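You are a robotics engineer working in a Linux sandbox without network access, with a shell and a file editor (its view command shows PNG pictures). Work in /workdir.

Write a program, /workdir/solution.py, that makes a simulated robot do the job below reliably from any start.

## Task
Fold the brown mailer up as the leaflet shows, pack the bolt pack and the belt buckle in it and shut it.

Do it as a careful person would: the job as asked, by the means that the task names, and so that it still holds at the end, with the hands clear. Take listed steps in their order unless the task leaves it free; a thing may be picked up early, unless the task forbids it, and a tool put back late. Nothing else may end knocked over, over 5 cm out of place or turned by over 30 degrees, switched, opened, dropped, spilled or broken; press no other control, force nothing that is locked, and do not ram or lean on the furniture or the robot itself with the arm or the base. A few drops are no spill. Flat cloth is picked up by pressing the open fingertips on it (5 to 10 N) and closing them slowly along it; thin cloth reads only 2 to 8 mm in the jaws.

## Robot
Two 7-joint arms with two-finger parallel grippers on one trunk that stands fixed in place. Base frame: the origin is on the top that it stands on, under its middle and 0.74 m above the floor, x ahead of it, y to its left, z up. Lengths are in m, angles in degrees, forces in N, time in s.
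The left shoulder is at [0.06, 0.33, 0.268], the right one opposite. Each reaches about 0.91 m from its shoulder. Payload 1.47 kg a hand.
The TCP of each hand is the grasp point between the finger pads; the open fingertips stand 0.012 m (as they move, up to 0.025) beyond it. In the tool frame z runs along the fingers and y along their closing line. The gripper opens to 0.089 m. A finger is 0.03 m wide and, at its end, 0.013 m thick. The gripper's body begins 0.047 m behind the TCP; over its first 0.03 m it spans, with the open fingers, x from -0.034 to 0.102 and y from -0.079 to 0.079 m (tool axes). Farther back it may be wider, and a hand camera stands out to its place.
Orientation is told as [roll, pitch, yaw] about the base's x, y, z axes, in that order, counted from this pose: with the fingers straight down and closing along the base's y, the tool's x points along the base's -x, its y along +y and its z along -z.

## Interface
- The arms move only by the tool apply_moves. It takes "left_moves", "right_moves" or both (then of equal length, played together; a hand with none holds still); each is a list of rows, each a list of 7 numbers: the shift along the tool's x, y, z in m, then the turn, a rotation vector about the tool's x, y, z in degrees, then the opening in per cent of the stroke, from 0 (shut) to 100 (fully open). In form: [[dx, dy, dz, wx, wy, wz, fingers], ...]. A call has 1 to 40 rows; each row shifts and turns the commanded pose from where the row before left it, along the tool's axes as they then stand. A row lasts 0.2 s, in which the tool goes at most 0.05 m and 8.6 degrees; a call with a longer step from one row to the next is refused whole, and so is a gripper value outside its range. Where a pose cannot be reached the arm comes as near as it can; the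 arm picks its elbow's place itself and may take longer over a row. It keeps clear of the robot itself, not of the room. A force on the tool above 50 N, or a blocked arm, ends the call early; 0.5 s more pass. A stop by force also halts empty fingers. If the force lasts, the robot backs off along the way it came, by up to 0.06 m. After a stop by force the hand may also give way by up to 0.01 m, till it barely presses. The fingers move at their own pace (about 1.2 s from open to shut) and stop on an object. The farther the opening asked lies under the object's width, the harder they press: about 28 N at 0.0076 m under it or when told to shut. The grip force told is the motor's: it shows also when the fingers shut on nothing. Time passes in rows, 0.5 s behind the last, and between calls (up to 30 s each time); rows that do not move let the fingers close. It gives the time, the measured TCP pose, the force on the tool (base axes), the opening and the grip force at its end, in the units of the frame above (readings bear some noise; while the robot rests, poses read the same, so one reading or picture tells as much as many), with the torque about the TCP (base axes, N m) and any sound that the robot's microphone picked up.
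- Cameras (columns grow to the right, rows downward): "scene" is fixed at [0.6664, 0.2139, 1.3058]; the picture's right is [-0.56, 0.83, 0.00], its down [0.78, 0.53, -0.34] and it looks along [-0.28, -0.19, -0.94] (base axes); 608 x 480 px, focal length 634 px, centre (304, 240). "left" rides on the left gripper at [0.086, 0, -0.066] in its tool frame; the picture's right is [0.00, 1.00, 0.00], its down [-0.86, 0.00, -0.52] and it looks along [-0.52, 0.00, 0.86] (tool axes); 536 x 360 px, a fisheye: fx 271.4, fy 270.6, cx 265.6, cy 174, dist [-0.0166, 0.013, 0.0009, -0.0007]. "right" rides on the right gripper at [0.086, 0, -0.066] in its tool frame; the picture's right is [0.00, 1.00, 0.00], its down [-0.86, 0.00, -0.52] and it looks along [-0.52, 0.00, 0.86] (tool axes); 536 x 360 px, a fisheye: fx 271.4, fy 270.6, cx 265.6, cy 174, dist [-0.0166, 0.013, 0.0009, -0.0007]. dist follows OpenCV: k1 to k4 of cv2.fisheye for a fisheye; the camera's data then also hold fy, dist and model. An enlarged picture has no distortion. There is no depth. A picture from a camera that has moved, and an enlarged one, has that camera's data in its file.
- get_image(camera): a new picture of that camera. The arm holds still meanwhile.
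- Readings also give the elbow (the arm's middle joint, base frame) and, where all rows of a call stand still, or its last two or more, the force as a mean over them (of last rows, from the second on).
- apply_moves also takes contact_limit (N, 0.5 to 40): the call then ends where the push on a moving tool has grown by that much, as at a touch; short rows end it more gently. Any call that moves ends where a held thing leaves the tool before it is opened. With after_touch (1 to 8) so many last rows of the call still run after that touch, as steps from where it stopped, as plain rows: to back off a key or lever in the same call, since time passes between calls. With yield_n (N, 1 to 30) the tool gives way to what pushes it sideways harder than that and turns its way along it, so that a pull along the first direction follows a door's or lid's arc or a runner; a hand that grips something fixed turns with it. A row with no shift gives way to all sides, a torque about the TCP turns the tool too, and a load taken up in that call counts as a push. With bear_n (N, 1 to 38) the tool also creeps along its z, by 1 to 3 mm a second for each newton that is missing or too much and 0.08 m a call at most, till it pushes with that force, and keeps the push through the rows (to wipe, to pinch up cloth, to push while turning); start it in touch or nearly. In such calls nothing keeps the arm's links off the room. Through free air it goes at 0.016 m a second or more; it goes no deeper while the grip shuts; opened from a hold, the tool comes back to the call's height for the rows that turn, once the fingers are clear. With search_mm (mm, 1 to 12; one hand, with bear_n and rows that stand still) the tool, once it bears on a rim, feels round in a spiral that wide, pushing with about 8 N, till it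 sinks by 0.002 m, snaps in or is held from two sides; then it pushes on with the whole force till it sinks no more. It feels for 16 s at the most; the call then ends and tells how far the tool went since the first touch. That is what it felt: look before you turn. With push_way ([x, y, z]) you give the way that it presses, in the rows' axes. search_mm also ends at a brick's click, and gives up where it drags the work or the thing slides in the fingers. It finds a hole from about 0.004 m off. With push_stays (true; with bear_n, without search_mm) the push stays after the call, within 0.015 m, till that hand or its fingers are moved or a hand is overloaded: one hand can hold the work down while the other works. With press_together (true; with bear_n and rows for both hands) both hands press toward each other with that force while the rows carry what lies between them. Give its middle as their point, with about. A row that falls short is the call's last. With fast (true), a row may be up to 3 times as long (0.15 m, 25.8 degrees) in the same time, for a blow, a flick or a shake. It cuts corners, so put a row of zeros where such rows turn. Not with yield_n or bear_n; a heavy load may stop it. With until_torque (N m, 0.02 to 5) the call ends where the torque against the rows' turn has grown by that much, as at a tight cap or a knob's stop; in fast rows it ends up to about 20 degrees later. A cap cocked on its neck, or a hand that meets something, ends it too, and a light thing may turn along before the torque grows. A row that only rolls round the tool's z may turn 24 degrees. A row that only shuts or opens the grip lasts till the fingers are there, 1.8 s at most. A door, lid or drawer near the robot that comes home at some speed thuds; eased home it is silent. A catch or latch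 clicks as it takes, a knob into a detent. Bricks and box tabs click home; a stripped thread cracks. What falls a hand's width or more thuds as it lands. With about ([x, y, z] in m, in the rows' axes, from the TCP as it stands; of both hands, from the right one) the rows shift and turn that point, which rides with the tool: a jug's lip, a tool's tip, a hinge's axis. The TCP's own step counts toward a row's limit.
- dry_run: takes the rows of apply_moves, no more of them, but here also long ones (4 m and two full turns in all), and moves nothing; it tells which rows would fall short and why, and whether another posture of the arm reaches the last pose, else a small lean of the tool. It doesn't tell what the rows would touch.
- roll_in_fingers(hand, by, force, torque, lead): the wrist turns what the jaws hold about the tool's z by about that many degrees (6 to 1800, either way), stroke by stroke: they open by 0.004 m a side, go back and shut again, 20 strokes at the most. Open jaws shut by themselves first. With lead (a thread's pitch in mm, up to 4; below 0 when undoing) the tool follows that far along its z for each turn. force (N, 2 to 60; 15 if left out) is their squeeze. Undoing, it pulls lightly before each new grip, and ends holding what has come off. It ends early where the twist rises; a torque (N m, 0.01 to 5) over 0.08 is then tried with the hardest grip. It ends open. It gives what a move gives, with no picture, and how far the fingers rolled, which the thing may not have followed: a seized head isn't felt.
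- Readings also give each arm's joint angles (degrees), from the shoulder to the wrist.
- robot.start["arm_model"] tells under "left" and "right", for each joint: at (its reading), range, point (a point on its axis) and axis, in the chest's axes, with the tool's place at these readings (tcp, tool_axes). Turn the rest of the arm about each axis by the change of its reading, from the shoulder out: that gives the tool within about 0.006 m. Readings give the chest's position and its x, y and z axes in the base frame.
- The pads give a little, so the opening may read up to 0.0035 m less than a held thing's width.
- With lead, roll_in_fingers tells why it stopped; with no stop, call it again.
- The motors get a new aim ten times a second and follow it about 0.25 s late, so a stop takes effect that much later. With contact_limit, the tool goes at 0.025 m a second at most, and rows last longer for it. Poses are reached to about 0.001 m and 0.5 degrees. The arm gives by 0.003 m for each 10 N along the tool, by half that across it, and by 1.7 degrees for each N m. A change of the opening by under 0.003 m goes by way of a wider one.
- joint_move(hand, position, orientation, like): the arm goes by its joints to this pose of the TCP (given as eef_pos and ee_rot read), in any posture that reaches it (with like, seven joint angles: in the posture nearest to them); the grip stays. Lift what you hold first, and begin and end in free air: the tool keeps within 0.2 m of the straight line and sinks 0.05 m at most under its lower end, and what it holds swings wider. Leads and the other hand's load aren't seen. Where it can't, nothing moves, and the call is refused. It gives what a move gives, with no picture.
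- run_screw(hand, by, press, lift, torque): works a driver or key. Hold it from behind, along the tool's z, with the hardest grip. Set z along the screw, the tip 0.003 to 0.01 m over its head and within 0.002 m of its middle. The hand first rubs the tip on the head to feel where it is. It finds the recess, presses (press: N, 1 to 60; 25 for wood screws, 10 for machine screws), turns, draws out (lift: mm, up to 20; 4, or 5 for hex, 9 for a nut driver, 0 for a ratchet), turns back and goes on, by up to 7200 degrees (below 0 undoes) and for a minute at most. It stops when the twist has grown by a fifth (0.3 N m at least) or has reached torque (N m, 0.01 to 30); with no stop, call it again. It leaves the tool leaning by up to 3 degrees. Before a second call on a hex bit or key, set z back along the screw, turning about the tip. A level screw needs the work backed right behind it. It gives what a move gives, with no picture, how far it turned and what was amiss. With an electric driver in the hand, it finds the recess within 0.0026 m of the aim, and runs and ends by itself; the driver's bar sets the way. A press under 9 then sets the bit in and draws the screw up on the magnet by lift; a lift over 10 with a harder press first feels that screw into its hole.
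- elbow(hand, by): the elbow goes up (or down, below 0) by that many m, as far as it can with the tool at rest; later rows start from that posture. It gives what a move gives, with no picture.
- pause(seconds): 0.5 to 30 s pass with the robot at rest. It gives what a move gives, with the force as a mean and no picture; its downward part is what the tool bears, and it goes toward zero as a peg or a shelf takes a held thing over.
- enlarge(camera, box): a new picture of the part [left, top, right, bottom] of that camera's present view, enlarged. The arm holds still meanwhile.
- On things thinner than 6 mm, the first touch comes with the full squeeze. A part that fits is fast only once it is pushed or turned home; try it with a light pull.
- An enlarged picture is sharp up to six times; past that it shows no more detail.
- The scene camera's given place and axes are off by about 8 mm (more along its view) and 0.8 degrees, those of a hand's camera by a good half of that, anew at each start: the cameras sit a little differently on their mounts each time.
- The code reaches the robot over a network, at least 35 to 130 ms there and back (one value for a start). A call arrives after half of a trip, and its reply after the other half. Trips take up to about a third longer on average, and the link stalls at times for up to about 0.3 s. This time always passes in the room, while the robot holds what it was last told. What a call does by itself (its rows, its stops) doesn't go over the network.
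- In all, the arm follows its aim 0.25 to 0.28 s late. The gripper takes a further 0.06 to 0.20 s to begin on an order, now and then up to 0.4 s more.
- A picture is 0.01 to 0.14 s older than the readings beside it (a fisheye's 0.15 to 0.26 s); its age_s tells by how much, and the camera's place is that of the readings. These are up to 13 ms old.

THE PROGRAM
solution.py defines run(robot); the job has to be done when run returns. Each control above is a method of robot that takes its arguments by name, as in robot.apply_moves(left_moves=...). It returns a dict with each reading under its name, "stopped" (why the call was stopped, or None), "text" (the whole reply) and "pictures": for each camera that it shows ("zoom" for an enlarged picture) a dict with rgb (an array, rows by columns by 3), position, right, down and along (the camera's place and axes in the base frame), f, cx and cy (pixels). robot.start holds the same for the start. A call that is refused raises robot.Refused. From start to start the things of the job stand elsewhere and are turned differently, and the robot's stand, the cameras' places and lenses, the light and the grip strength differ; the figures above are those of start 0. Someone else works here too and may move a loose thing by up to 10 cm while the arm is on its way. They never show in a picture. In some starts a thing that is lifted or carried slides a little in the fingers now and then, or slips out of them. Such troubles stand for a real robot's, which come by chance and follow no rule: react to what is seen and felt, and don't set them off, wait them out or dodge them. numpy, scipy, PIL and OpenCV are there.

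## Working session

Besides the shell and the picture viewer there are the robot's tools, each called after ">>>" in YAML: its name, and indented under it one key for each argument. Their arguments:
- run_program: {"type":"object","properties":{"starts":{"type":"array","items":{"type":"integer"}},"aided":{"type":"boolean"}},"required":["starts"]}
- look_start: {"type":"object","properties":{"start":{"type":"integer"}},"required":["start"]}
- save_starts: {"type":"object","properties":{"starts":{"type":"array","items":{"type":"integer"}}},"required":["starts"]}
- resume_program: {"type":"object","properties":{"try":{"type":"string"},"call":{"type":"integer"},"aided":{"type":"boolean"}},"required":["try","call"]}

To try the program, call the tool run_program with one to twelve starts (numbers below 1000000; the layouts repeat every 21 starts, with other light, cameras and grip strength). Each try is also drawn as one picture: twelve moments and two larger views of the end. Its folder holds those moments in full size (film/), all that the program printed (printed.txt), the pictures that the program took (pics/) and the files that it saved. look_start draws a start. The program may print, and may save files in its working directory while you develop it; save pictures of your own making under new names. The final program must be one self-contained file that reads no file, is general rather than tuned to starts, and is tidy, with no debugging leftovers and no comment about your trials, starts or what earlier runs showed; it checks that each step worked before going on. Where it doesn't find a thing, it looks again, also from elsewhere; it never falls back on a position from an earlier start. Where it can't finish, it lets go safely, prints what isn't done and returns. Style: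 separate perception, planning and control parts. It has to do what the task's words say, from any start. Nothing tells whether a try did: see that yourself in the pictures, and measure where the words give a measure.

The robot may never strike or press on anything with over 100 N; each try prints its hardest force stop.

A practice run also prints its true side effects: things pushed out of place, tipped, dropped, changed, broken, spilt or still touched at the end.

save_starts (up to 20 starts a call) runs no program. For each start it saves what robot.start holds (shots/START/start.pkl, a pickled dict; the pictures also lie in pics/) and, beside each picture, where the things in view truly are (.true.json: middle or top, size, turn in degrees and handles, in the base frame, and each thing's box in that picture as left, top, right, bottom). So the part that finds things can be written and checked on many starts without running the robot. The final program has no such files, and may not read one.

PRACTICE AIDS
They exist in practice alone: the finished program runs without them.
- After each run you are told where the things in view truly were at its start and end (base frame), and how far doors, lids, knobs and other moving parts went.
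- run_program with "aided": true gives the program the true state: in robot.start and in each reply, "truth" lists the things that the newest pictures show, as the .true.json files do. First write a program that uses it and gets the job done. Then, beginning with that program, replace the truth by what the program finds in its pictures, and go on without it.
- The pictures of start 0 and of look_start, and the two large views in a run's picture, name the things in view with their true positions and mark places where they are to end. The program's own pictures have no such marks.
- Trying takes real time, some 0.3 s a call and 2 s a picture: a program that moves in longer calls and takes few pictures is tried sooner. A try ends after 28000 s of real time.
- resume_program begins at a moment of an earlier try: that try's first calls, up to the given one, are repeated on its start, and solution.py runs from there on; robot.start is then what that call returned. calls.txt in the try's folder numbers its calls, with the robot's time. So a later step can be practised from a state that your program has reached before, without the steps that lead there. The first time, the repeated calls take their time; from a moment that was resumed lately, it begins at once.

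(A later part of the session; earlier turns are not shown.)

```bash
cd /workdir; cat src/b_arm.py; cat dev/hook.py dev/e0.py dev/e1.py
```

```text
# ====================================================================== planning: the arms

# The right arm stretched upwards, from its shoulder; the left arm is its mirror image.
JOINT_POINTS = np.array([[0, 0, 0], [0, 0, 0], [0, 0, .293], [.0525, 0, .293], [-.025, 0, .6355],
                         [-.025, 0, .6355], [-.101, 0, .7325]])
TCP_POINT, TCP_AXES = np.array([-.101, 0, .8825]), np.diag([-1., -1., 1.])
JOINT_LOW = np.array([-175, -116, -175, -3, -175, -95, -175.])
JOINT_HIGH = np.array([175, 118, 175, 181, 175, 178, 175.])
LEVERAGE = np.array([1, 1, 1, 1, .5, .7, .3])
SHOULDER = {'left': np.array([.06, .33, .268]), 'right': np.array([.06, -.33, .268])}
# Spheres that cover the links (link, x, y, z, radius) and the hand (x, y, z, radius in tool axes).
LINK_SPHERES = np.array([
    [0, 0, 0, -.22, .052], [0, 0, 0, -.15, .048], [1, 0, 0, -.07, .047], [1, 0, 0, 0, .047], [1, 0, .03, 0, .047],
    [2, 0, .08, 0, .047], [2, 0, .085, .06, .042], [2, 0, .075, .11, .047], [2, 0, .03, .14, .045],
    [2, 0, 0, .085, .057], [2, 0, 0, .12, .058], [2, 0, 0, .16, .053],
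    [3, 0, 0, .21, .044], [3, .025, .005, .255, .043], [3, .0525, .02, .293, .045],
    [3, .0525, -.02, .293, .045], [4, .0525, -.085, .293, .048], [4, .015, -.09, .33, .048],
    [4, -.02, -.08, .37, .048], [4, -.025, -.02, .4, .042], [4, -.025, 0, .44, .04], [4, -.025, 0, .48, .04],
    [5, -.025, -.01, .5, .04], [5, -.025, -.045, .54, .032], [5, -.025, -.058, .59, .03],
    [5, -.025, -.045, .6355, .04], [6, -.025, .015, .6355, .042], [6, -.06, .01, .6355, .042],
    [6, -.101, 0, .625, .042], [6, -.101, 0, .68, .04], [6, -.101, 0, .73, .04]])
HAND_SPHERES = np.array([
    [0, 0, -.115, .04], [0, .022, -.075, .032], [0, -.022, -.075, .032], [0, .07, -.053, .014],
    [0, -.07, -.053, .014], [0, .055, -.07, .014], [0, -.055, -.07, .014], [.088, 0, -.07, .018],
    [.06, 0, -.095, .012], [-.058, 0, -.1, .025], [0, 0, -.03, .025], [0, 0, .005, .018],
    [0, .038, .014, .022], [0, -.038, .014, .022]])
RADIUS = np.r_[LINK_SPHERES[:, 4], HAND_SPHERES[:, 3]]
LINK = np.r_[LINK_SPHERES[:, 0], np.full(len(HAND_SPHERES), 7)].astype(int)
FINGER = np.arange(len(LINK)) >= len(LINK) - 4
# By how much the hand may come closer to each part than the arm may.
AT_WORK, AT_PACKING, AT_TABLE, IN_AIR = (dict(table=a, tray=b, lid=c) for a, b, c in ((1, 1, 1), (1, 1, .015), (1, 0, 0), (0, 0, 0)))


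def handedness(arm):
    return -1 if arm == 'left' else 1


def chain(arm, joints):
    """Rotation and shift of each link for a batch of postures."""
    q = np.radians(np.atleast_2d(joints))
    R, t = np.empty((8, len(q), 3, 3)), np.empty((8, len(q), 3))
    R[0], t[0] = np.eye(3), SHOULDER[arm]
    for i in range(7):
        step, c, s = np.zeros((len(q), 3, 3)), np.cos(q[:, i]), np.sin(q[:, i])
        a, b, s = (0, 1, s * handedness(arm)) if i % 2 == 0 else (2, 0, s)
        step[:, a, a], step[:, b, b], step[:, b, a], step[:, a, b], step[:, 3 - a - b, 3 - a - b] = c, c, s, -s, 1
        R[i + 1] = R[i] @ step
        t[i + 1] = t[i] + (R[i] - R[i + 1]) @ JOINT_POINTS[i]
    return R, t


def tool_pose(arm, joints):
    R, t = chain(arm, joints)
    return R[7] @ TCP_POINT + t[7], R[7] @ TCP_AXES


def solve(arm, hand, joints, rounds):
    """Least-motion inverse kinematics from a batch of postures; also tells which of them arrive."""
    q = np.array(np.atleast_2d(joints), float)
    for k in range(rounds + 1):
        R, t = chain(arm, q)
        tcp = R[7] @ TCP_POINT + t[7]
        miss = np.c_[hand.p - tcp, .3 * Rotation.from_matrix(hand.R @ (R[7] @ TCP_AXES).transpose(0, 2, 1)).as_rotvec()]
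        worst = np.abs(miss).max(1)
        if k == rounds or worst.max() < 2e-4:
            return q, worst < 6e-4
        axes = np.stack([R[i][:, :, 1] if i % 2 else R[i][:, :, 2] * handedness(arm) for i in range(7)], 1)
        levers = tcp[:, None] - np.stack([R[i] @ JOINT_POINTS[i] + t[i] for i in range(7)], 1)
        J = np.concatenate([np.cross(axes, levers), .3 * axes], 2)
        dq = (J @ np.linalg.solve(J.transpose(0, 2, 1) @ J + 1e-5 * np.eye(6), miss[..., None]))[..., 0]
        dq *= np.minimum(1, .4 / (np.abs(dq).max(1, keepdims=True) + 1e-9))
        q = np.clip(q + np.degrees(dq), JOINT_LOW, JOINT_HIGH)


def spheres(arm, joints):
    R, t = chain(arm, joints)
    centres = np.vstack([LINK_SPHERES[:, 1:4] * [1, handedness(arm), 1], TCP_POINT + HAND_SPHERES[:, :3] @ TCP_AXES.T])
    return np.einsum('knij,kj->nki', R[LINK], centres) + t[LINK].transpose(1, 0, 2)


def outwards(arm, joints):
    """How far all of the arm is out on its own side of the trunk."""
    return (-handedness(arm) * spheres(arm, joints)[0, :, 1] - RADIUS).min()


def box_gap(centres, low, high):
    outside = np.maximum(np.asarray(low) - centres, centres - np.asarray(high))
    return np.linalg.norm(np.maximum(outside, 0), axis=-1) + np.minimum(outside.max(-1), 0)


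def sphere_gap(a, radius_a, b, radius_b):
    square = (a * a).sum(-1)[:, :, None] + (b * b).sum(-1)[:, None] - 2 * a @ b.transpose(0, 2, 1)
    return (np.sqrt(np.maximum(square, 0)) - radius_a[:, None] - radius_b).min((1, 2))


class Room:
    """What the arms have to keep clear of, told from the table's front left corner."""

    def __init__(self, front=.37, end=.45):
        self.front, self.end = front, end
        self.fixed = [((front - .235, end + .02, -1), (front - .2, end + .06, 2)),        # shelf posts
                      ((-1, end + .02, -1), (front - .585, end + .06, 2)),
                      ((-1, end + .02, .24), (front - .2, 2, .295)),                      # shelf boards and their load
                      ((-1, end + .04, -1), (front - .255, 2, .365)),
                      ((-1, end + .02, .695), (front - .2, 2, .76)),
                      ((-1, -2, -1), (front - .68, 2, 2)),                                # wall
                      ((-1, -.25, -1), (front - .47, .25, .33)),                          # leaflets
                      ((-1, -1.2, -1), (front - .42, end - .95, .33)),
                      ((-.02, -.02, -1), (.02, .02, 1.2)), ((-.07, -.035, -1), (.075, .035, .115))]   # trunk
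        self.table = ((-1, -2, -.1), (front, end, .035))
        self.work = []         # the parts of the mailer: name, axes, origin and the corners of a box in these axes

    def depth_in_work(self, point):
        return max((-box_gap((point - origin) @ axes, *box) for _, axes, origin, box in self.work), default=0)

    def gaps(self, arm, joints, other, at=IN_AIR):
        """The clearance to each obstacle in each posture. Without a posture for the other arm, only its fixed column counts."""
        c = spheres(arm, joints)
        moving, body = LINK >= 2, (LINK == 7) & ~FINGER
        steadiness = np.where(LINK == 2, 2, 1)        # close to the shoulder, half the clearance is as good
        gaps = [((box_gap(c, *box) - RADIUS) * steadiness)[:, moving].min(1) for box in self.fixed]
        gaps.append((box_gap(c[:, body], (-1, -2, -.04), (self.front, self.end, -.008)) - RADIUS[body]).min(1))
        for name, axes, origin, box in [('table', np.eye(3), 0, self.table)] + self.work:
            gaps.append((box_gap((c - origin) @ axes, *box) - RADIUS + at[name] * (LINK == 7))[:, LINK >= 3].min(1))
        gaps += [(box_gap(c, (.044, y, -1), (.076, y, .132)) - .051 - RADIUS)[:, LINK == 7].min(1) for y in (.33, -.33)]    # the arms' feet
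        for a, b in ((LINK >= 5, LINK <= 2), (LINK == 7, (LINK == 3) | (LINK == 4))):
            gaps.append(sphere_gap(c[:, a], RADIUS[a], c[:, b], RADIUS[b]))
        there, joints = (LINK <= 1, np.zeros(7)) if other is None else (LINK >= 0, other)
        wary = RADIUS + .012 * (LINK == 2)            # the robot itself keeps farther off the shoulders
        gaps.append(sphere_gap(c[:, moving], wary[moving], spheres(OTHER[arm], joints)[:, there], wary[there]))
        return np.array(gaps)


def follow(arm, joints, path):
    """The postures along a path of the hand, for a batch of first postures."""
    track, arrived = [], True
    for hand in [path[0]] + between(path, .04, 14):
        joints, good = solve(arm, hand, joints, 5)
        track.append(joints)
        arrived = arrived & good
    return np.array(track), arrived


def comfort(room, arm, track, other, at):
    """A length that grows with clearance and with the distance from joint limits and singular postures."""
    gap = room.gaps(arm, track.reshape(-1, 7), other, at).reshape(-1, *track.shape[:2]).min((0, 1))
    slack = np.minimum(track - JOINT_LOW, JOINT_HIGH - track) + [0, 0, 0, 2, 0, 0, 0]
    shoulder = np.hypot(track[..., 1], np.abs(track[..., 2]) - 90) - 12
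    slack = np.min([slack.min(2), shoulder, track[..., 3] - 15, np.abs(track[..., 5])], (0, 1))
    return np.minimum(np.minimum(gap, .0016 * slack), .04)


def oddness(arm, joints):
    """Grows, in degrees, as postures come near those that the robot replaces by others when it is sent there."""
    q = np.atleast_2d(joints)
    R, t = chain(arm, q)
    to_wrist = R[5] @ JOINT_POINTS[5] + t[5] - SHOULDER[arm]
    to_wrist /= np.linalg.norm(to_wrist, axis=1, keepdims=True)
    elbow_drop = np.hypot(*to_wrist.T[:2]) - np.cross(to_wrist, R[3][:, :, 1])[:, 2]
    wrist_slack = np.minimum(q - JOINT_LOW, JOINT_HIGH - q)[:, 4:].min(1)
    return np.maximum([40 * (elbow_drop - .2), 25 - wrist_slack, 18 - np.abs(q[:, 5]), 45 - q[:, 3]], 0).sum(0)


def best_postures(room, arm, paths, now, other, at, tries=140):
    """(comfort, index of the path, first posture) for ways to work along one of the paths, the best first."""
    seeds = np.random.default_rng(0).uniform([-90, -50, -90, 60, -170, -70, -150], [110, 80, 150, 160, 170, 130, 150], (tries, 7))
    seeds[:tries // 2, 4] *= .35
    seeds[:tries // 2, 5] = 65
    seeds[0] = now
    found = []
    for index, path in enumerate(paths):
        first, good = solve(arm, path[0], seeds, 30)
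        if good.any():
            track, good = follow(arm, first[good], path)
            track = track[:, good]
            if good.any():
                scores = comfort(room, arm, track, other, at)
                costs = 2.5e-5 * np.linalg.norm(track[0] - now, axis=1) + 2e-4 * oddness(arm, track[0]) - scores
                found += [(cost, score, index, first) for cost, score, first in zip(costs, scores, track[0])]
    return [way[1:] for way in sorted(found, key=itemgetter(0))]


class Route:
    """Straight joint moves that take an arm clear of everything from one posture to another."""

    def __init__(self, room, arm, start, goal, other):
        self.room, self.arm, self.other = room, arm, other
        self.ends = np.array([start, goal])
        self.end_gaps = room.gaps(arm, self.ends, other)[:, None]
        self.rng, self.wanted = np.random.default_rng(0), .027
        way = [start, goal] if self.free(start, goal)[0] else self.search()
        self.waypoints = self.shortened(self.smoothed(self.shortened(way)))[1:] if way else []

    def clearance(self, a, b):
        """The least clearance of each move from a to b. What is near at the route's ends counts only if it stays near."""
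        lines = np.linspace(np.atleast_2d(a), np.atleast_2d(b), int(np.abs(b - a).max() / 3) + 3)
        postures = lines.reshape(-1, 7)
        tcp = tool_pose(self.arm, postures)[0].reshape(len(lines), -1, 3)
        direct = np.linalg.norm(tcp - np.linspace(tcp[0], tcp[-1], len(tcp)), axis=2) < .17
        high = tcp[..., 2] > np.minimum(tcp[0, :, 2], tcp[-1, :, 2]) - .04
        gaps = self.room.gaps(self.arm, postures, self.other)
        gaps[gaps > (self.end_gaps - .002 + .0004 * cdist(postures, self.ends, 'chebyshev')).min(2)] = 1
        return np.where(direct & high, gaps.min(0).reshape(len(lines), -1), -1).min(0)

    def free(self, a, b):
        return self.clearance(a, b) > self.wanted

    def search(self):
        """Grows a tree from each end till they meet. The longer that takes, the less clearance will do."""
        rng, branches = self.rng, [[[end]] for end in self.ends]
        for self.wanted in np.interp(range(500), (120, 300), (.027, .013)):
            grown, far = sorted(branches, key=len)
            tips, far_tips = (np.array([branch[-1] for branch in tree]) for tree in (grown, far))
            aims = np.r_[rng.choice(tips, 20), rng.choice(far_tips, 10)] + rng.normal(size=(30, 7)) * rng.uniform(5, 100, (30, 1))
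            aims = np.clip(aims, JOINT_LOW + 8, JOINT_HIGH - 8)
            nearest = cdist(aims * LEVERAGE, tips * LEVERAGE).argmin(1)
            steps = aims - tips[nearest]
            new = tips[nearest] + steps * np.minimum(1, rng.uniform(5, 24, (30, 1)) / np.abs(steps).max(1, keepdims=True))
            good = self.free(tips[nearest], new)
            grown += [grown[i] + [tip] for i, tip in zip(nearest[good], new[good])]
            if good.any():
                apart = cdist(new[good] * LEVERAGE, far_tips * LEVERAGE)
                i, j = np.unravel_index(apart.argmin(), apart.shape)
                link = np.linspace(new[good][i], far_tips[j], int(apart.min() / 30) + 2)
                if self.free(link[:-1], link[1:]).all():
                    return (grown[i - len(apart)] + list(link[1:-1]) + far[j][::-1])[::1 if grown is branches[0] else -1]
        return None

    def shortened(self, way):
        short, i = way[:1], 0
        while i < len(way) - 1:
            i = next(j for j in range(len(way) - 1, i, -1) if j == i + 1 or self.free(way[i], way[j])[0])
            short.append(way[i])
        return short

    def smoothed(self, way):
        """The way with its corners moved to where the legs are short and well clear, and the postures plain."""
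        for spread, i in product((25, 18, 12, 12, 8, 5), range(1, len(way) - 1)):
            if oddness(self.arm, way[i]) < 1 and self.clearance(np.array(way[i - 1:i + 1]), np.array(way[i:i + 2])).min() > .045:
                continue
            steps = self.rng.normal(size=(30, 7)) * spread / LEVERAGE * (self.rng.random((30, 7)) < .5)
            tries = np.clip(np.vstack([way[i], way[i] + steps]), JOINT_LOW + 8, JOINT_HIGH - 8)
            length = sum(np.linalg.norm((tries - way[k]) * LEVERAGE, axis=1) for k in (i - 1, i + 1))
            clear = np.minimum(self.clearance(way[i - 1], tries), self.clearance(tries, way[i + 1]))
            cost = length + 4 * oddness(self.arm, tries) - 4000 * np.minimum(clear, .05)
            way[i] = tries[np.where(clear > self.wanted, cost, np.inf).argmin()]
        return way


def robot_spheres(reading):
    """Spheres that cover both arms and their fingers, as the readings tell them."""
    centres, radii = [], []
    for arm in OTHER:
        joints, half = reading[arm + '_joint angles'], reading[arm + '_gripper_width'] / 2 + .008
        (p,), (R,) = tool_pose(arm, joints)
        centres += [spheres(arm, joints)[0], p + np.array([(0, y, z) for y in (-half, half) for z in (.008, -.02)]) @ R.T]
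        radii += [RADIUS + .004, np.full(4, .021)]
    return np.concatenate(centres), np.concatenate(radii)
import pickle, sys
NP = [0]; JOB = []
def true_pose(r):
    """Pose of the mailer from all pivots that ride with the floor."""
    m = truth(r, 'brown mailer')
    return np.array([*m['centre'][:2], m['yaw']]) if m else None
def _picture(self, arm):
    self.arms.wait(.5)
    reply = self.arms.robot.get_image(camera=arm); data = reply['pictures'][arm]; NP[0] += 1
    job = JOB[0]; self.last = reply
    pickle.dump(dict(arm=arm, data=data, reading={k: v for k, v in self.arms.reply.items() if k not in ('pictures', 'truth')}, truth=reply.get('truth', []),
                     mount=self.mounts[arm].copy(), mailer=job.mailer.values.copy(), items=[(i.values.copy(), i.level) for i in job.items],
                     who=[sys._getframe(k).f_code.co_name for k in range(1, 6)]), open('p%02d.pkl' % NP[0], 'wb'))
    return Picture(data, self.mounts[arm], robot_spheres(self.arms.reply))
Eyes.picture = _picture
_init = Job.__init__
def _job(self, robot): _init(self, robot); JOB.append(self)
Job.__init__ = _job
def _wrap(cls, name, after):
    f = getattr(cls, name)
    def g(self, *a, **k):
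        try: out = f(self, *a, **k)
        except BaseException as e:
            after(self, a, k, e); raise
        after(self, a, k, out); return out
    setattr(cls, name, g)
def _caller(n=3):
    f = sys._getframe(n); names = []
    while f and len(names) < 2:
        if f.f_code.co_name not in ('g', 'right', 'grip', '<genexpr>', '_predicting', '_dropping'): names.append(f.f_code.co_name)
        f = f.f_back
    return '<'.join(names)
NC = [0]; LAST = ['']
def _note(self, a, k, out):
    r = self.reply; NC[0] += 1
    if r['stopped']: trace('   STOP', r['stopped'][:160])
    for l in r['text'].splitlines():
        if 'heard' in l: trace('   ', l[:100])
_wrap(Arms, 'note', _note)
def _changes(r):
    now = dict(w.split('=') for w in state(r).split() if '=' in w); old = LAST[0] or {}
    if not now: return ''
    LAST[0] = {**old, **now}; m = truth(r, 'brown mailer')
    things = ''
    for n in ('bolt pack', 'belt buckle'):
        t = truth(r, n)
        if t and LAST[0].get(n) != t['centre']: LAST[0][n] = t['centre']; things += f"{n[5:]}{t['centre']}y{t['yaw']:.0f}t{t['tilt']} "
    return things + (f"M{m['centre'][0]:.3f},{m['centre'][1]:.3f},{m['yaw']:.0f}" + (f" tilt{m['tilt']}" if m['tilt'] else '') if m else '') + ' ' + ' '.join(f'{k}={v}' for k, v in now.items() if abs(float(v) - float(old.get(k, 0))) > 1)
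def _move(self, a, k, out):
    arm = a[0]; r = self.reply
    trace('  t%.0f %s %s %s F%s w%.4f %s %s' % (r['t'], arm[0], _caller(), sys._getframe(2).f_locals.get('name', '') if sys._getframe(2).f_code.co_name == 'right' else '', np.round(self.force(arm)).astype(int), self.opening(arm), _changes(r), out if out else ''))
_wrap(Arms, 'move', _move)
def _prepare(self, a, k, out):
    trace('  t%.0f %s prepare %s' % (self.reply['t'], a[0][0], _caller()), out if isinstance(out, BaseException) else np.round(self.joints(a[0])).astype(int))
_wrap(Arms, 'prepare', _prepare)
KEY = lambda k: SHORT({'front': 'front wall', 'back': 'back wall', 'tuck': 'tuck flap'}.get(k, k)) if isinstance(k, str) else ('r' if k[1] > 0 else 'l') + SHORT({'outer': 'outer wall', 'top': 'wall top', 'inner': 'inner wall', 'wing': 'lid wing'}.get(k[0], k[0]))
def _found(self, a, k, out):
    M = a[0] if isinstance(a[0], Mailer) else a[1]; r = self.last; T = true_pose(r); tr = {SHORT(t['name']): t['now'] for t in r.get('truth', []) if 'now' in t and 'mailer' in t['name']}
    trace(' SEEN p%02d' % NP[0], M.values[:3].round(4), 'err', None if T is None else np.r_[(M.values[:2] - T[:2]) * 1000, wrap(M.values[2] - T[2])].round(1),
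          ' '.join('%s=%.0f/%s' % (KEY(k), M[k], '%.0f' % tr[KEY(k)] if KEY(k) in tr else '?') for k in PANELS if k != 'floor' and (M[k] or abs(tr.get(KEY(k), 0)) > 2)), out if isinstance(out, BaseException) else '')
_wrap(Eyes, 'find_mailer', _found); _wrap(Eyes, 'calibrate', _found)
def _item(self, a, k, out):
    it = a[0]; t = truth(self.last, it.name)
    trace(' SEEN p%02d' % NP[0], it.name, it.values.round(4), it.level, [i for i, s in enumerate(it.shapes) if s[2] is it.marks], 'err', t and np.r_[(it.values[:2] - t['centre'][:2]) * 1000, wrap(it.values[2] - t['yaw'])].round(1), out)
_wrap(Eyes, 'find_item', _item)
_fit = fit
def fit(body, pictures, folds=(), mount=None):
    q = _fit(body, pictures, folds, mount); trace('   fit p%02d %s %.2f' % (NP[0], body.name, q), '' if mount is None else (mount * 1000).round(1)); return q
_steps = Job.steps; STOP = [99]; FIRST = [0]
def steps(self):
    def logged(i, name, step):
        def f(*a):
            trace('STEP %d %s t%.0f' % (i, name, self.arms.reply['t']), 'room %.3f %.3f' % (self.room.front, self.room.end) if i == 1 else '')
            pickle.dump(dict(t=self.arms.reply['t'], fixed=[self.mailer.keys.index(k) for k in self.mailer.fixed], mailer=self.mailer.values, items=[(it.values, it.level) for it in self.items], room=(self.room.front, self.room.end), mounts=self.eyes.mounts,
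                             shift=self.shift, bulge=self.bulge, side=self.side, aim={h: (a.p, a.R, a.width) for h, a in self.arms.aim.items()},
                             hold=self.hold and (self.hold.args[0].__dict__, self.hold.keywords)), open('s%02d_%d.pkl' % (i, self.arms.reply['t']), 'wb'))
            try: step(*a)
            except BaseException as e: trace('TROUBLE', repr(e)); raise
        return f
    return [(name, folds, logged(i, name, step), *a) for i, (name, folds, step, *a) in enumerate(_steps(self))][FIRST[0]:STOP[0]]
Job.steps = steps
def _restore(self, robot):
    _job(self, robot)
    t = robot.start.get('t', 0)
    if t < 1: return
    s = min(STATES, key=lambda s: abs(s['t'] - t) + 50 * np.linalg.norm(np.subtract(s['aim']['right'][0], robot.start['right_eef_pos'])))
    trace('RESUMED at', t, 'state', s['t'], s['step'])
    self.mailer.values[:] = s['mailer']; self.mailer.fixed = {self.mailer.keys[i] for i in s['fixed']} if 'fixed' in s else {k for k in PANELS if self.mailer[k] == 90 and k != 'front'}
    for it, (v, l) in zip(self.items, s['items']): it.values[:] = v; it.level = l
    self.arms.room = Room(*s['room'])
    for h in OTHER:
        self.eyes.mounts[h][:] = s['mounts'][h]; p, R, w = s['aim'][h]; self.arms.aim[h] = Hand(p, np.array(R), w)
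    self.shift, self.bulge, self.side = s['shift'], s['bulge'], s['side']
    if s['hold']:
        f, kw = s['hold']; self.hold = partial(holder, Frame(f['x'], f['y'], f['yaw'], f['side']), **kw)
    self.mind(); FIRST[0] = s['step']; self.eyes.last = robot.start
Job.__init__ = _restore
def _through(self, arm, stroke, other_stays=True):
    text = self.robot.dry_run(**self.rows(arm, whole(stroke)))['text']
    if 'short' in text: trace('   DRY', len(whole(stroke)), np.round(self.joints(arm)), text[:260])
    return 'fall short' not in text or 'other arm' in text and not other_stays
_move0 = Arms.move
def _predicting(self, arm, path, *a, **k):
    q0, aim = self.joints(arm), self.aim[arm]
    try: return _move0(self, arm, path, *a, **k)
    finally:
        q = self.joints(arm); T = follow(arm, q0, [aim] + list(path))[0][:, 0]
        if np.linalg.norm(self.aim[arm].p - path[-1].p) < .001 and np.abs(T[-1] - q).max() > 8 or self.reply['stopped'] and 'blocked' in self.reply['stopped']:
            trace('   DEV', np.round(q0), np.round(T[-1]), np.round(q), 'J4max %.0f' % T[:, 3].max())
        g = self.room.gaps(arm, q, None)[:8].min()
        if g < .012: trace('   NEAR %.3f' % g, np.round(q))
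Arms.move = _predicting
Arms.gets_through = _through
def _short(self, a, k, out):
    for l in self.reply['text'].splitlines():
        if 'out of reach' in l: trace('   SHORT', l[:200])
_wrap(Arms, 'note', _short)

_swing = Arms.swing
def _swinging(self, arm, posture, hand=None):
    q0 = self.joints(arm)
    try: return _swing(self, arm, posture, hand)
    except BaseException as e: trace('   SWING', repr(e)[:200]); raise
    finally:
        q = self.joints(arm); d = np.abs(q - posture).max(); e = np.linalg.norm(spheres(arm, q) - spheres(arm, posture), axis=2).max()
        L = np.linspace(q0, q, 30); g = self.room.gaps(arm, L, self.joints(OTHER[arm]))
        print('J', arm[0], int(hand is not None), *q0.round(1), *posture.round(1), *q.round(1), '%.3f %.3f %.1f' % (e, g[:10].min(), self.reply['t']), file=JLOG, flush=True)
        if e > .04 or g[:10].min() < .008: trace('   OFF t%.0f' % self.reply['t'], arm[0], 'goal' if hand else 'way', q0.round(), posture.round(), q.round(), 'moved %.3f gap %.3f #%d odd %.0f' % (e, g[:10].min(), g[:10].min(1).argmin(), oddness(arm, posture)[0]))
JLOG = open('joints.txt', 'w')
Arms.swing = _swinging
_route = Route.__init__
def _routing(self, room, arm, start, goal, other):
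    _route(self, room, arm, start, goal, other)
    if self.wanted < .027 or not self.waypoints: trace('   ROUTE', arm[0], '%.3f' % self.wanted, len(self.waypoints), start.round(), goal.round())
Route.__init__ = _routing


# emulated slips near the mailer's wall (development only)
RNG = []; DROPS = [0]
_carry_move = Arms.move
def _dropping(self, arm, path, step=.012, swing=5, carrying=False, **k):
    job = JOB[0]
    if not RNG:
        RNG.append(np.random.default_rng(int(abs(self.robot.start['left_eef_pos'][0]) * 1e5 + abs(self.robot.start['right_eef_pos'][1]) * 1e4)))
        DROPS[0] = 2; trace('DROPS', DROPS[0])
    if carrying and self.opening(arm) > .035 and DROPS[0]:
        hands = between([self.aim[arm]] + list(path), step, swing)
        at = np.array([job.box.from_base(h.p) for h in hands])
        if abs(at[-1, 0]) < .06 and abs(at[-1, 1]) < .06 and abs(at[0, 0]) > .1 and RNG[0].random() < .6:
            u = RNG[0].uniform(.04, .13); i = max(0, int(np.argmax((np.abs(at[:, 0]) < u) & (np.abs(at[:, 1]) < .1))) - 1)
            DROPS[0] -= 1; trace('EMULATED DROP at', at[i].round(3), 'aimed u %.3f' % u)
            rest = [h.opened(.058) for h in hands[i:i + 2]]
            try: _carry_move(self, arm, hands[:i] + rest, .05, 8.5)
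            finally: self.wait(1); self.grip(arm, 0); trace('   AFTER', _changes(self.reply))
            for n in ('bolt pack', 'belt buckle'):
                t = truth(self.reply, n)
                if t: trace('   LIES', n, job.box.from_base(t['centre']).round(3), 'yaw %.0f tilt %s' % (wrap(t['yaw'] - job.box.yaw), t['tilt']))
            raise Trouble('emulated slip')
    return _carry_move(self, arm, path, step, swing, carrying, **k)
Arms.move = _dropping
```

```bash
cd /workdir; for d in runs/07[0]_start* runs/064_start*; do echo -n "$d "; grep -A14 "STEP 17" $d/log.txt | grep prepare | head -2 | sed 's/.*prepare shut<f//' | tr '\n' ' '; echo; done; grep -A60 "STEP 17" runs/070_start116/log.txt | cut -c1-220 | head -60; cat dev/t100.py; cat dev/t99.py
```

```text
runs/070_start106 
runs/070_start107   t1103 l go_to<prepare  F[0 0 0] w0.0700 M0.280,-0.069,-62    [ 0 54 25 93 32 89 37] 
runs/070_start108 
runs/070_start109 
runs/070_start110 
runs/070_start111 
runs/070_start112   t1590 l go_to<prepare  F[-1  1  0] w0.0694 M0.280,-0.072,-62    [-4 55 31 93 28 87 40] 
runs/070_start113 
runs/070_start115   t1358 l go_to<prepare  F[0 0 0] w0.0700 M0.279,-0.069,-63    [ 0 55 26 91 30 90 39] 
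runs/070_start116   t1045 l go_to<prepare  F[ 0  0 -1] w0.0703 M0.281,-0.068,-62    [ 46  58 -36  88  65 117  18] 
runs/070_start118   t864 l go_to<prepare  F[-1  0  0] w0.0698 M0.282,-0.029,-62    [-6 53 28 95 26 90 37] 
runs/064_start100  [  -8   59   37   92   22   87 -136]  the right arm finds no way to its work 
runs/064_start101 
runs/064_start102 
runs/064_start103 
runs/064_start104 
runs/064_start105  [-4 56 29 91 25 91 39]  [ 19  16  27 102   5  95 -69] 
runs/064_start96 
runs/064_start97  [ -20   62   46   95   12   87 -132]  the right arm finds no way to its work 
runs/064_start98  [-4 57 32 91 26 88 41]  [  2  16  44 105   0  95 -69] 
runs/064_start99 
STEP 17 shutting the lid t1039 
  t1045 l go_to<prepare  F[ 0  0 -1] w0.0703 M0.281,-0.068,-62  
  t1045 l prepare shut<f [ 46  58 -36  88  65 117  18]
  t1047 l shut<f  F[1 1 1] w0.0703 pack[0.295, -0.091, 0.012]y26t180 buckle[0.262, -0.031, 0.014]y-146t0 M0.276,-0.071,-62  
  t1053 r go_to<prepare  F[0 0 0] w0.0851 pack[0.294, -0.091, 0.012]y26t180 M0.276,-0.071,-62  
   DRY 17 [  5.  16.  41. 105.   1.  95. -70.] right hand would fall short: row 2, 3, 4, 5 (row 2: the arm would meet the other arm; short by 0.06 m and 0.0 degrees; another posture of the arm reaches the last pose)
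  t1053 r prepare shut<f [  5  16  41 105   1  95 -70]
   SHORT right hand out of reach, approached as far as the arm can: row 2 (row 2: the arm would meet the other arm; short by 0.012 m and 0.0 degrees)
  t1054 r shut<f  F[ 1  0 -1] w0.0851 M0.276,-0.071,-62  the right arm did not get through: it fell short
TROUBLE Trouble('the right arm did not get through: it fell short')
  t1055 l withdraw<recover  F[0 0 0] w0.0819 M0.276,-0.071,-62  
  t1057 l withdraw<recover  F[ 0 -1  1] w0.0819 M0.276,-0.071,-62  
  t1061 r prepare pictures<find_mailer [ -14  -30    0  151   42   81 -126]
   fit p54 mailer 0.97 
   fit p54 mailer 0.97 
   fit p54 mailer 0.97 
 SEEN p54 [  0.2738  -0.0705 -62.459 ] err [-2.2  0.5 -0.5] fw=90/? bw=85/86 l=29/28 tf=62/60 rfe=90/? rbe=90/90 row=90/? rwt=90/91 riw=90/88 rlw=96/97 lfe=90/? lbe=90/90 low=90/90 lwt=90/92 liw=90/87 llw=93/95 
STEP 17 shutting the lid t1062 
  t1064 l go_to<prepare  F[ 0 -1  0] w0.0699 M0.276,-0.071,-62  
  t1064 l prepare shut<f [ 44  56 -32  89  64 114  19]
  t1066 l shut<f  F[1 0 1] w0.0699 pack[0.291, -0.094, 0.012]y27t180 buckle[0.258, -0.033, 0.014]y-146t0 M0.272,-0.073,-62  
   SWING Refused('it found no way there; nothing moved')
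   OFF t1069 r goal [-32.  21.  55.  92. -24.  96. -61.] [-23.  37.  80. 105. -17.  98. -51.] [-32.  21.  55.  92. -24.  96. -61.] moved 0.339 gap 0.180 #7 odd 1
   SWING Refused('it found no way there; nothing moved')
   OFF t1069 r goal [-32.  21.  55.  92. -24.  96. -61.] [-23.  39.  82. 105. -18.  98. -49.] [-32.  21.  55.  92. -24.  96. -61.] moved 0.339 gap 0.180 #7 odd 1
   SWING Refused('it found no way there; nothing moved')
   OFF t1069 r goal [-32.  21.  55.  92. -24.  96. -61.] [-24.  42.  84. 105. -21.  99. -47.] [-32.  21.  55.  92. -24.  96. -61.] moved 0.339 gap 0.180 #7 odd 3
   SWING Refused('it found no way there; nothing moved')
   OFF t1069 r goal [-32.  21.  55.  92. -24.  96. -61.] [-24.  43.  85. 105. -21. 100. -46.] [-32.  21.  55.  92. -24.  96. -61.] moved 0.339 gap 0.180 #7 odd 4
   SWING Refused('it found no way there; nothing moved')
   OFF t1069 r goal [-32.  21.  55.  92. -24.  96. -61.] [-24.  44.  85. 105. -22. 100. -46.] [-32.  21.  55.  92. -24.  96. -61.] moved 0.339 gap 0.180 #7 odd 4
  t1069 r prepare shut<f the right arm finds no way to its work
TROUBLE NoWay('the right arm finds no way to its work')
  t1071 l withdraw<recover  F[ 0  0 -1] w0.0821 pack[0.29, -0.094, 0.012]y26t180 buckle[0.258, -0.034, 0.014]y-146t0 M0.271,-0.074,-62  
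  t1073 l withdraw<recover  F[-1  0 -1] w0.0821 M0.271,-0.074,-62  
  t1076 r prepare pictures<find_mailer [ -34  -32   17  150   47   89 -133]
   fit p55 mailer 0.97 
   fit p55 mailer 0.97 
   fit p55 mailer 0.97 
 SEEN p55 [  0.2694  -0.0733 -62.3658] err [-1.6  0.7 -0.4] fw=90/? bw=85/86 l=29/28 tf=63/60 rfe=90/? rbe=90/90 row=90/? rwt=90/91 riw=90/88 rlw=96/97 lfe=90/? lbe=90/90 low=90/90 lwt=90/92 liw=90/87 llw=93/95 
STEP 17 shutting the lid t1077 
  t1079 l go_to<prepare  F[-1  0  0] w0.0701 M0.271,-0.074,-62  
  t1079 l prepare shut<f [ 42  55 -28  90  61 112  20]
  t1081 l shut<f  F[1 0 0] w0.0701 pack[0.286, -0.096, 0.012]y27t180 buckle[0.253, -0.036, 0.014]y-147t0 M0.267,-0.076,-62  
  t1086 r prepare shut<f [-23  35  80 106 -16  97 -52]
  t1088 r shut<f  F[-1  0  0] w0.0851 pack[0.285, -0.097, 0.012]y26t180 M0.266,-0.076,-62  
   DEV [-23.  35.  80. 106. -16.  97. -52.] [-29.  35.  82. 119. -17.  88. -51.] [-21.  21.  70. 119.  -6.  85. -62.] J4max 119
  t1094 r shut<f  F[1 1 2] w0.0631 pack[0.286, -0.096, 0.012]y27t180 buckle[0.253, -0.035, 0.014]y-147t0 M0.267,-0.076,-62 l=70 tf=106 
   DEV [-21.  21.  70. 119.  -6.  85. -62.] [  4. -44.  64. 166.  55.  38. -99.] [ 13. -36.  54. 167.  43.  31. -90.] J4max 166
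  t1095 r shut<f  F[0 0 3] w0.0663 M0.267,-0.076,-62 l=89 tf=89 
  t1098 r shut<f  F[ 1 -1  1] w0.0000 M0.267,-0.076,-62  
  t1101 r shut<f  F[0 0 1] w0.0000 M0.267,-0.076,-62 l=93 tf=86 
  t1103 r shut<f  F[0 0 1] w0.0000 M0.267,-0.076,-62  
  t1105 l shut<f  F[-2  1  0] w0.0701 M0.267,-0.076,-62  
  t1108 l prepare park<shut [ 26 -17 -17 127  -5  70  12]
  t1109 r prepare pictures<find_mailer [ -14  -31   -1  152   41   82 -127]
   fit p56 mailer 0.88 
   fit p56 mailer 0.88 
   fit p56 mailer 0.88 
 SEEN p56 [  0.2657  -0.0756 -62.0973] err [-1.3  0.4 -0.1] fw=87/87 bw=86/86 l=92/93 tf=87/86 rfe=90/90 rbe=90/90 row=90/90 rwt=90/91 riw=90/88 rlw=90/97 lfe=90/? lbe=90/? low=90/? lwt=90/92 liw=90/? llw=90/? 
exec(open('/workdir/dev/pk.py').read())
L=[]
for run,n,name in eval(sys.argv[1]):
        d=pickle.load(open(f'/workdir/runs/{run}/p{n:02d}.pkl','rb')); name={'p':'bolt pack','b':'belt buckle'}[name]
        t=truth(d,name); it=belt_buckle() if 'buck' in name else bolt_pack(); box=Frame(*d['mailer'][:3]); p=pic(d); out=[]; mid=t['centre']
        for k,sh in enumerate(it.shapes):
            it.size,it.slabs,it.marks=sh; it.level=CARD*(mid[2]>.0115)
            sc=search(it,[p],around(mid[0],.05,.007),around(mid[1],.05,.007),range(0,360,12)); f=fit(it,[p])
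            out.append('%.2f/%.2f/%.0f'%(sc,f,1000*np.linalg.norm(it.values[:2]-t['centre'][:2])))
        k={90:2,180:1}.get(t['tilt'],0); it.size,it.slabs,it.marks=it.shapes[k]; it.values[:]=*t['centre'][:2],t['yaw']
        c=p.project(it.frame.origin); c=np.clip(c,70,(466,290))
        L.append(overlay(p,d['data']['rgb'],[it],k=1.5,crop=(c[0]-70,c[1]-70,c[0]+70,c[1]+70),label=str(n)).resize((210,210)))
        print(run,n,out,t['tilt'],d['who'][1:3],['%s %.2f'%(c,p.at(c,q).mean()) for c,q in it.pattern(p.eye)])
sheet(L,5)
exec(open('/workdir/dev/pk.py').read())
from multiprocessing import Pool
def one(f):
    d=pickle.load(open(f,'rb')); out=[]
    if not any(w in('find_item','pack','_dropping') for w in d['who']): return out
    try: p=pic(d)
    except NoWay: return out
    box=Frame(*d['mailer'][:3]); ax=p.axes@[0,-.3,1]; mid=p.eye-ax*p.eye[2]/ax[2]
    for it in(bolt_pack(),belt_buckle()):
        t=truth(d,it.name); ok=locate_item(it,p,mid,.16,box); k=[i for i,s in enumerate(it.shapes) if s[2] is it.marks][0]
        if ok:
            e=1000*np.linalg.norm(it.values[:2]-t['centre'][:2]) if t else 999
            out.append((f[14:],it.name,k,t and t['tilt'],round(e),it.values.round(2)))
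    return out
F=sorted(glob.glob('/workdir/runs/064_*/p[0-9]*.pkl')+glob.glob('/workdir/runs/062_start[67]?/p[0-9]*.pkl'))
R=sum(Pool(2).map(one,F),[]); print(len(R))
for r in R:
    if r[2] or r[4]>8: print(*r)
```

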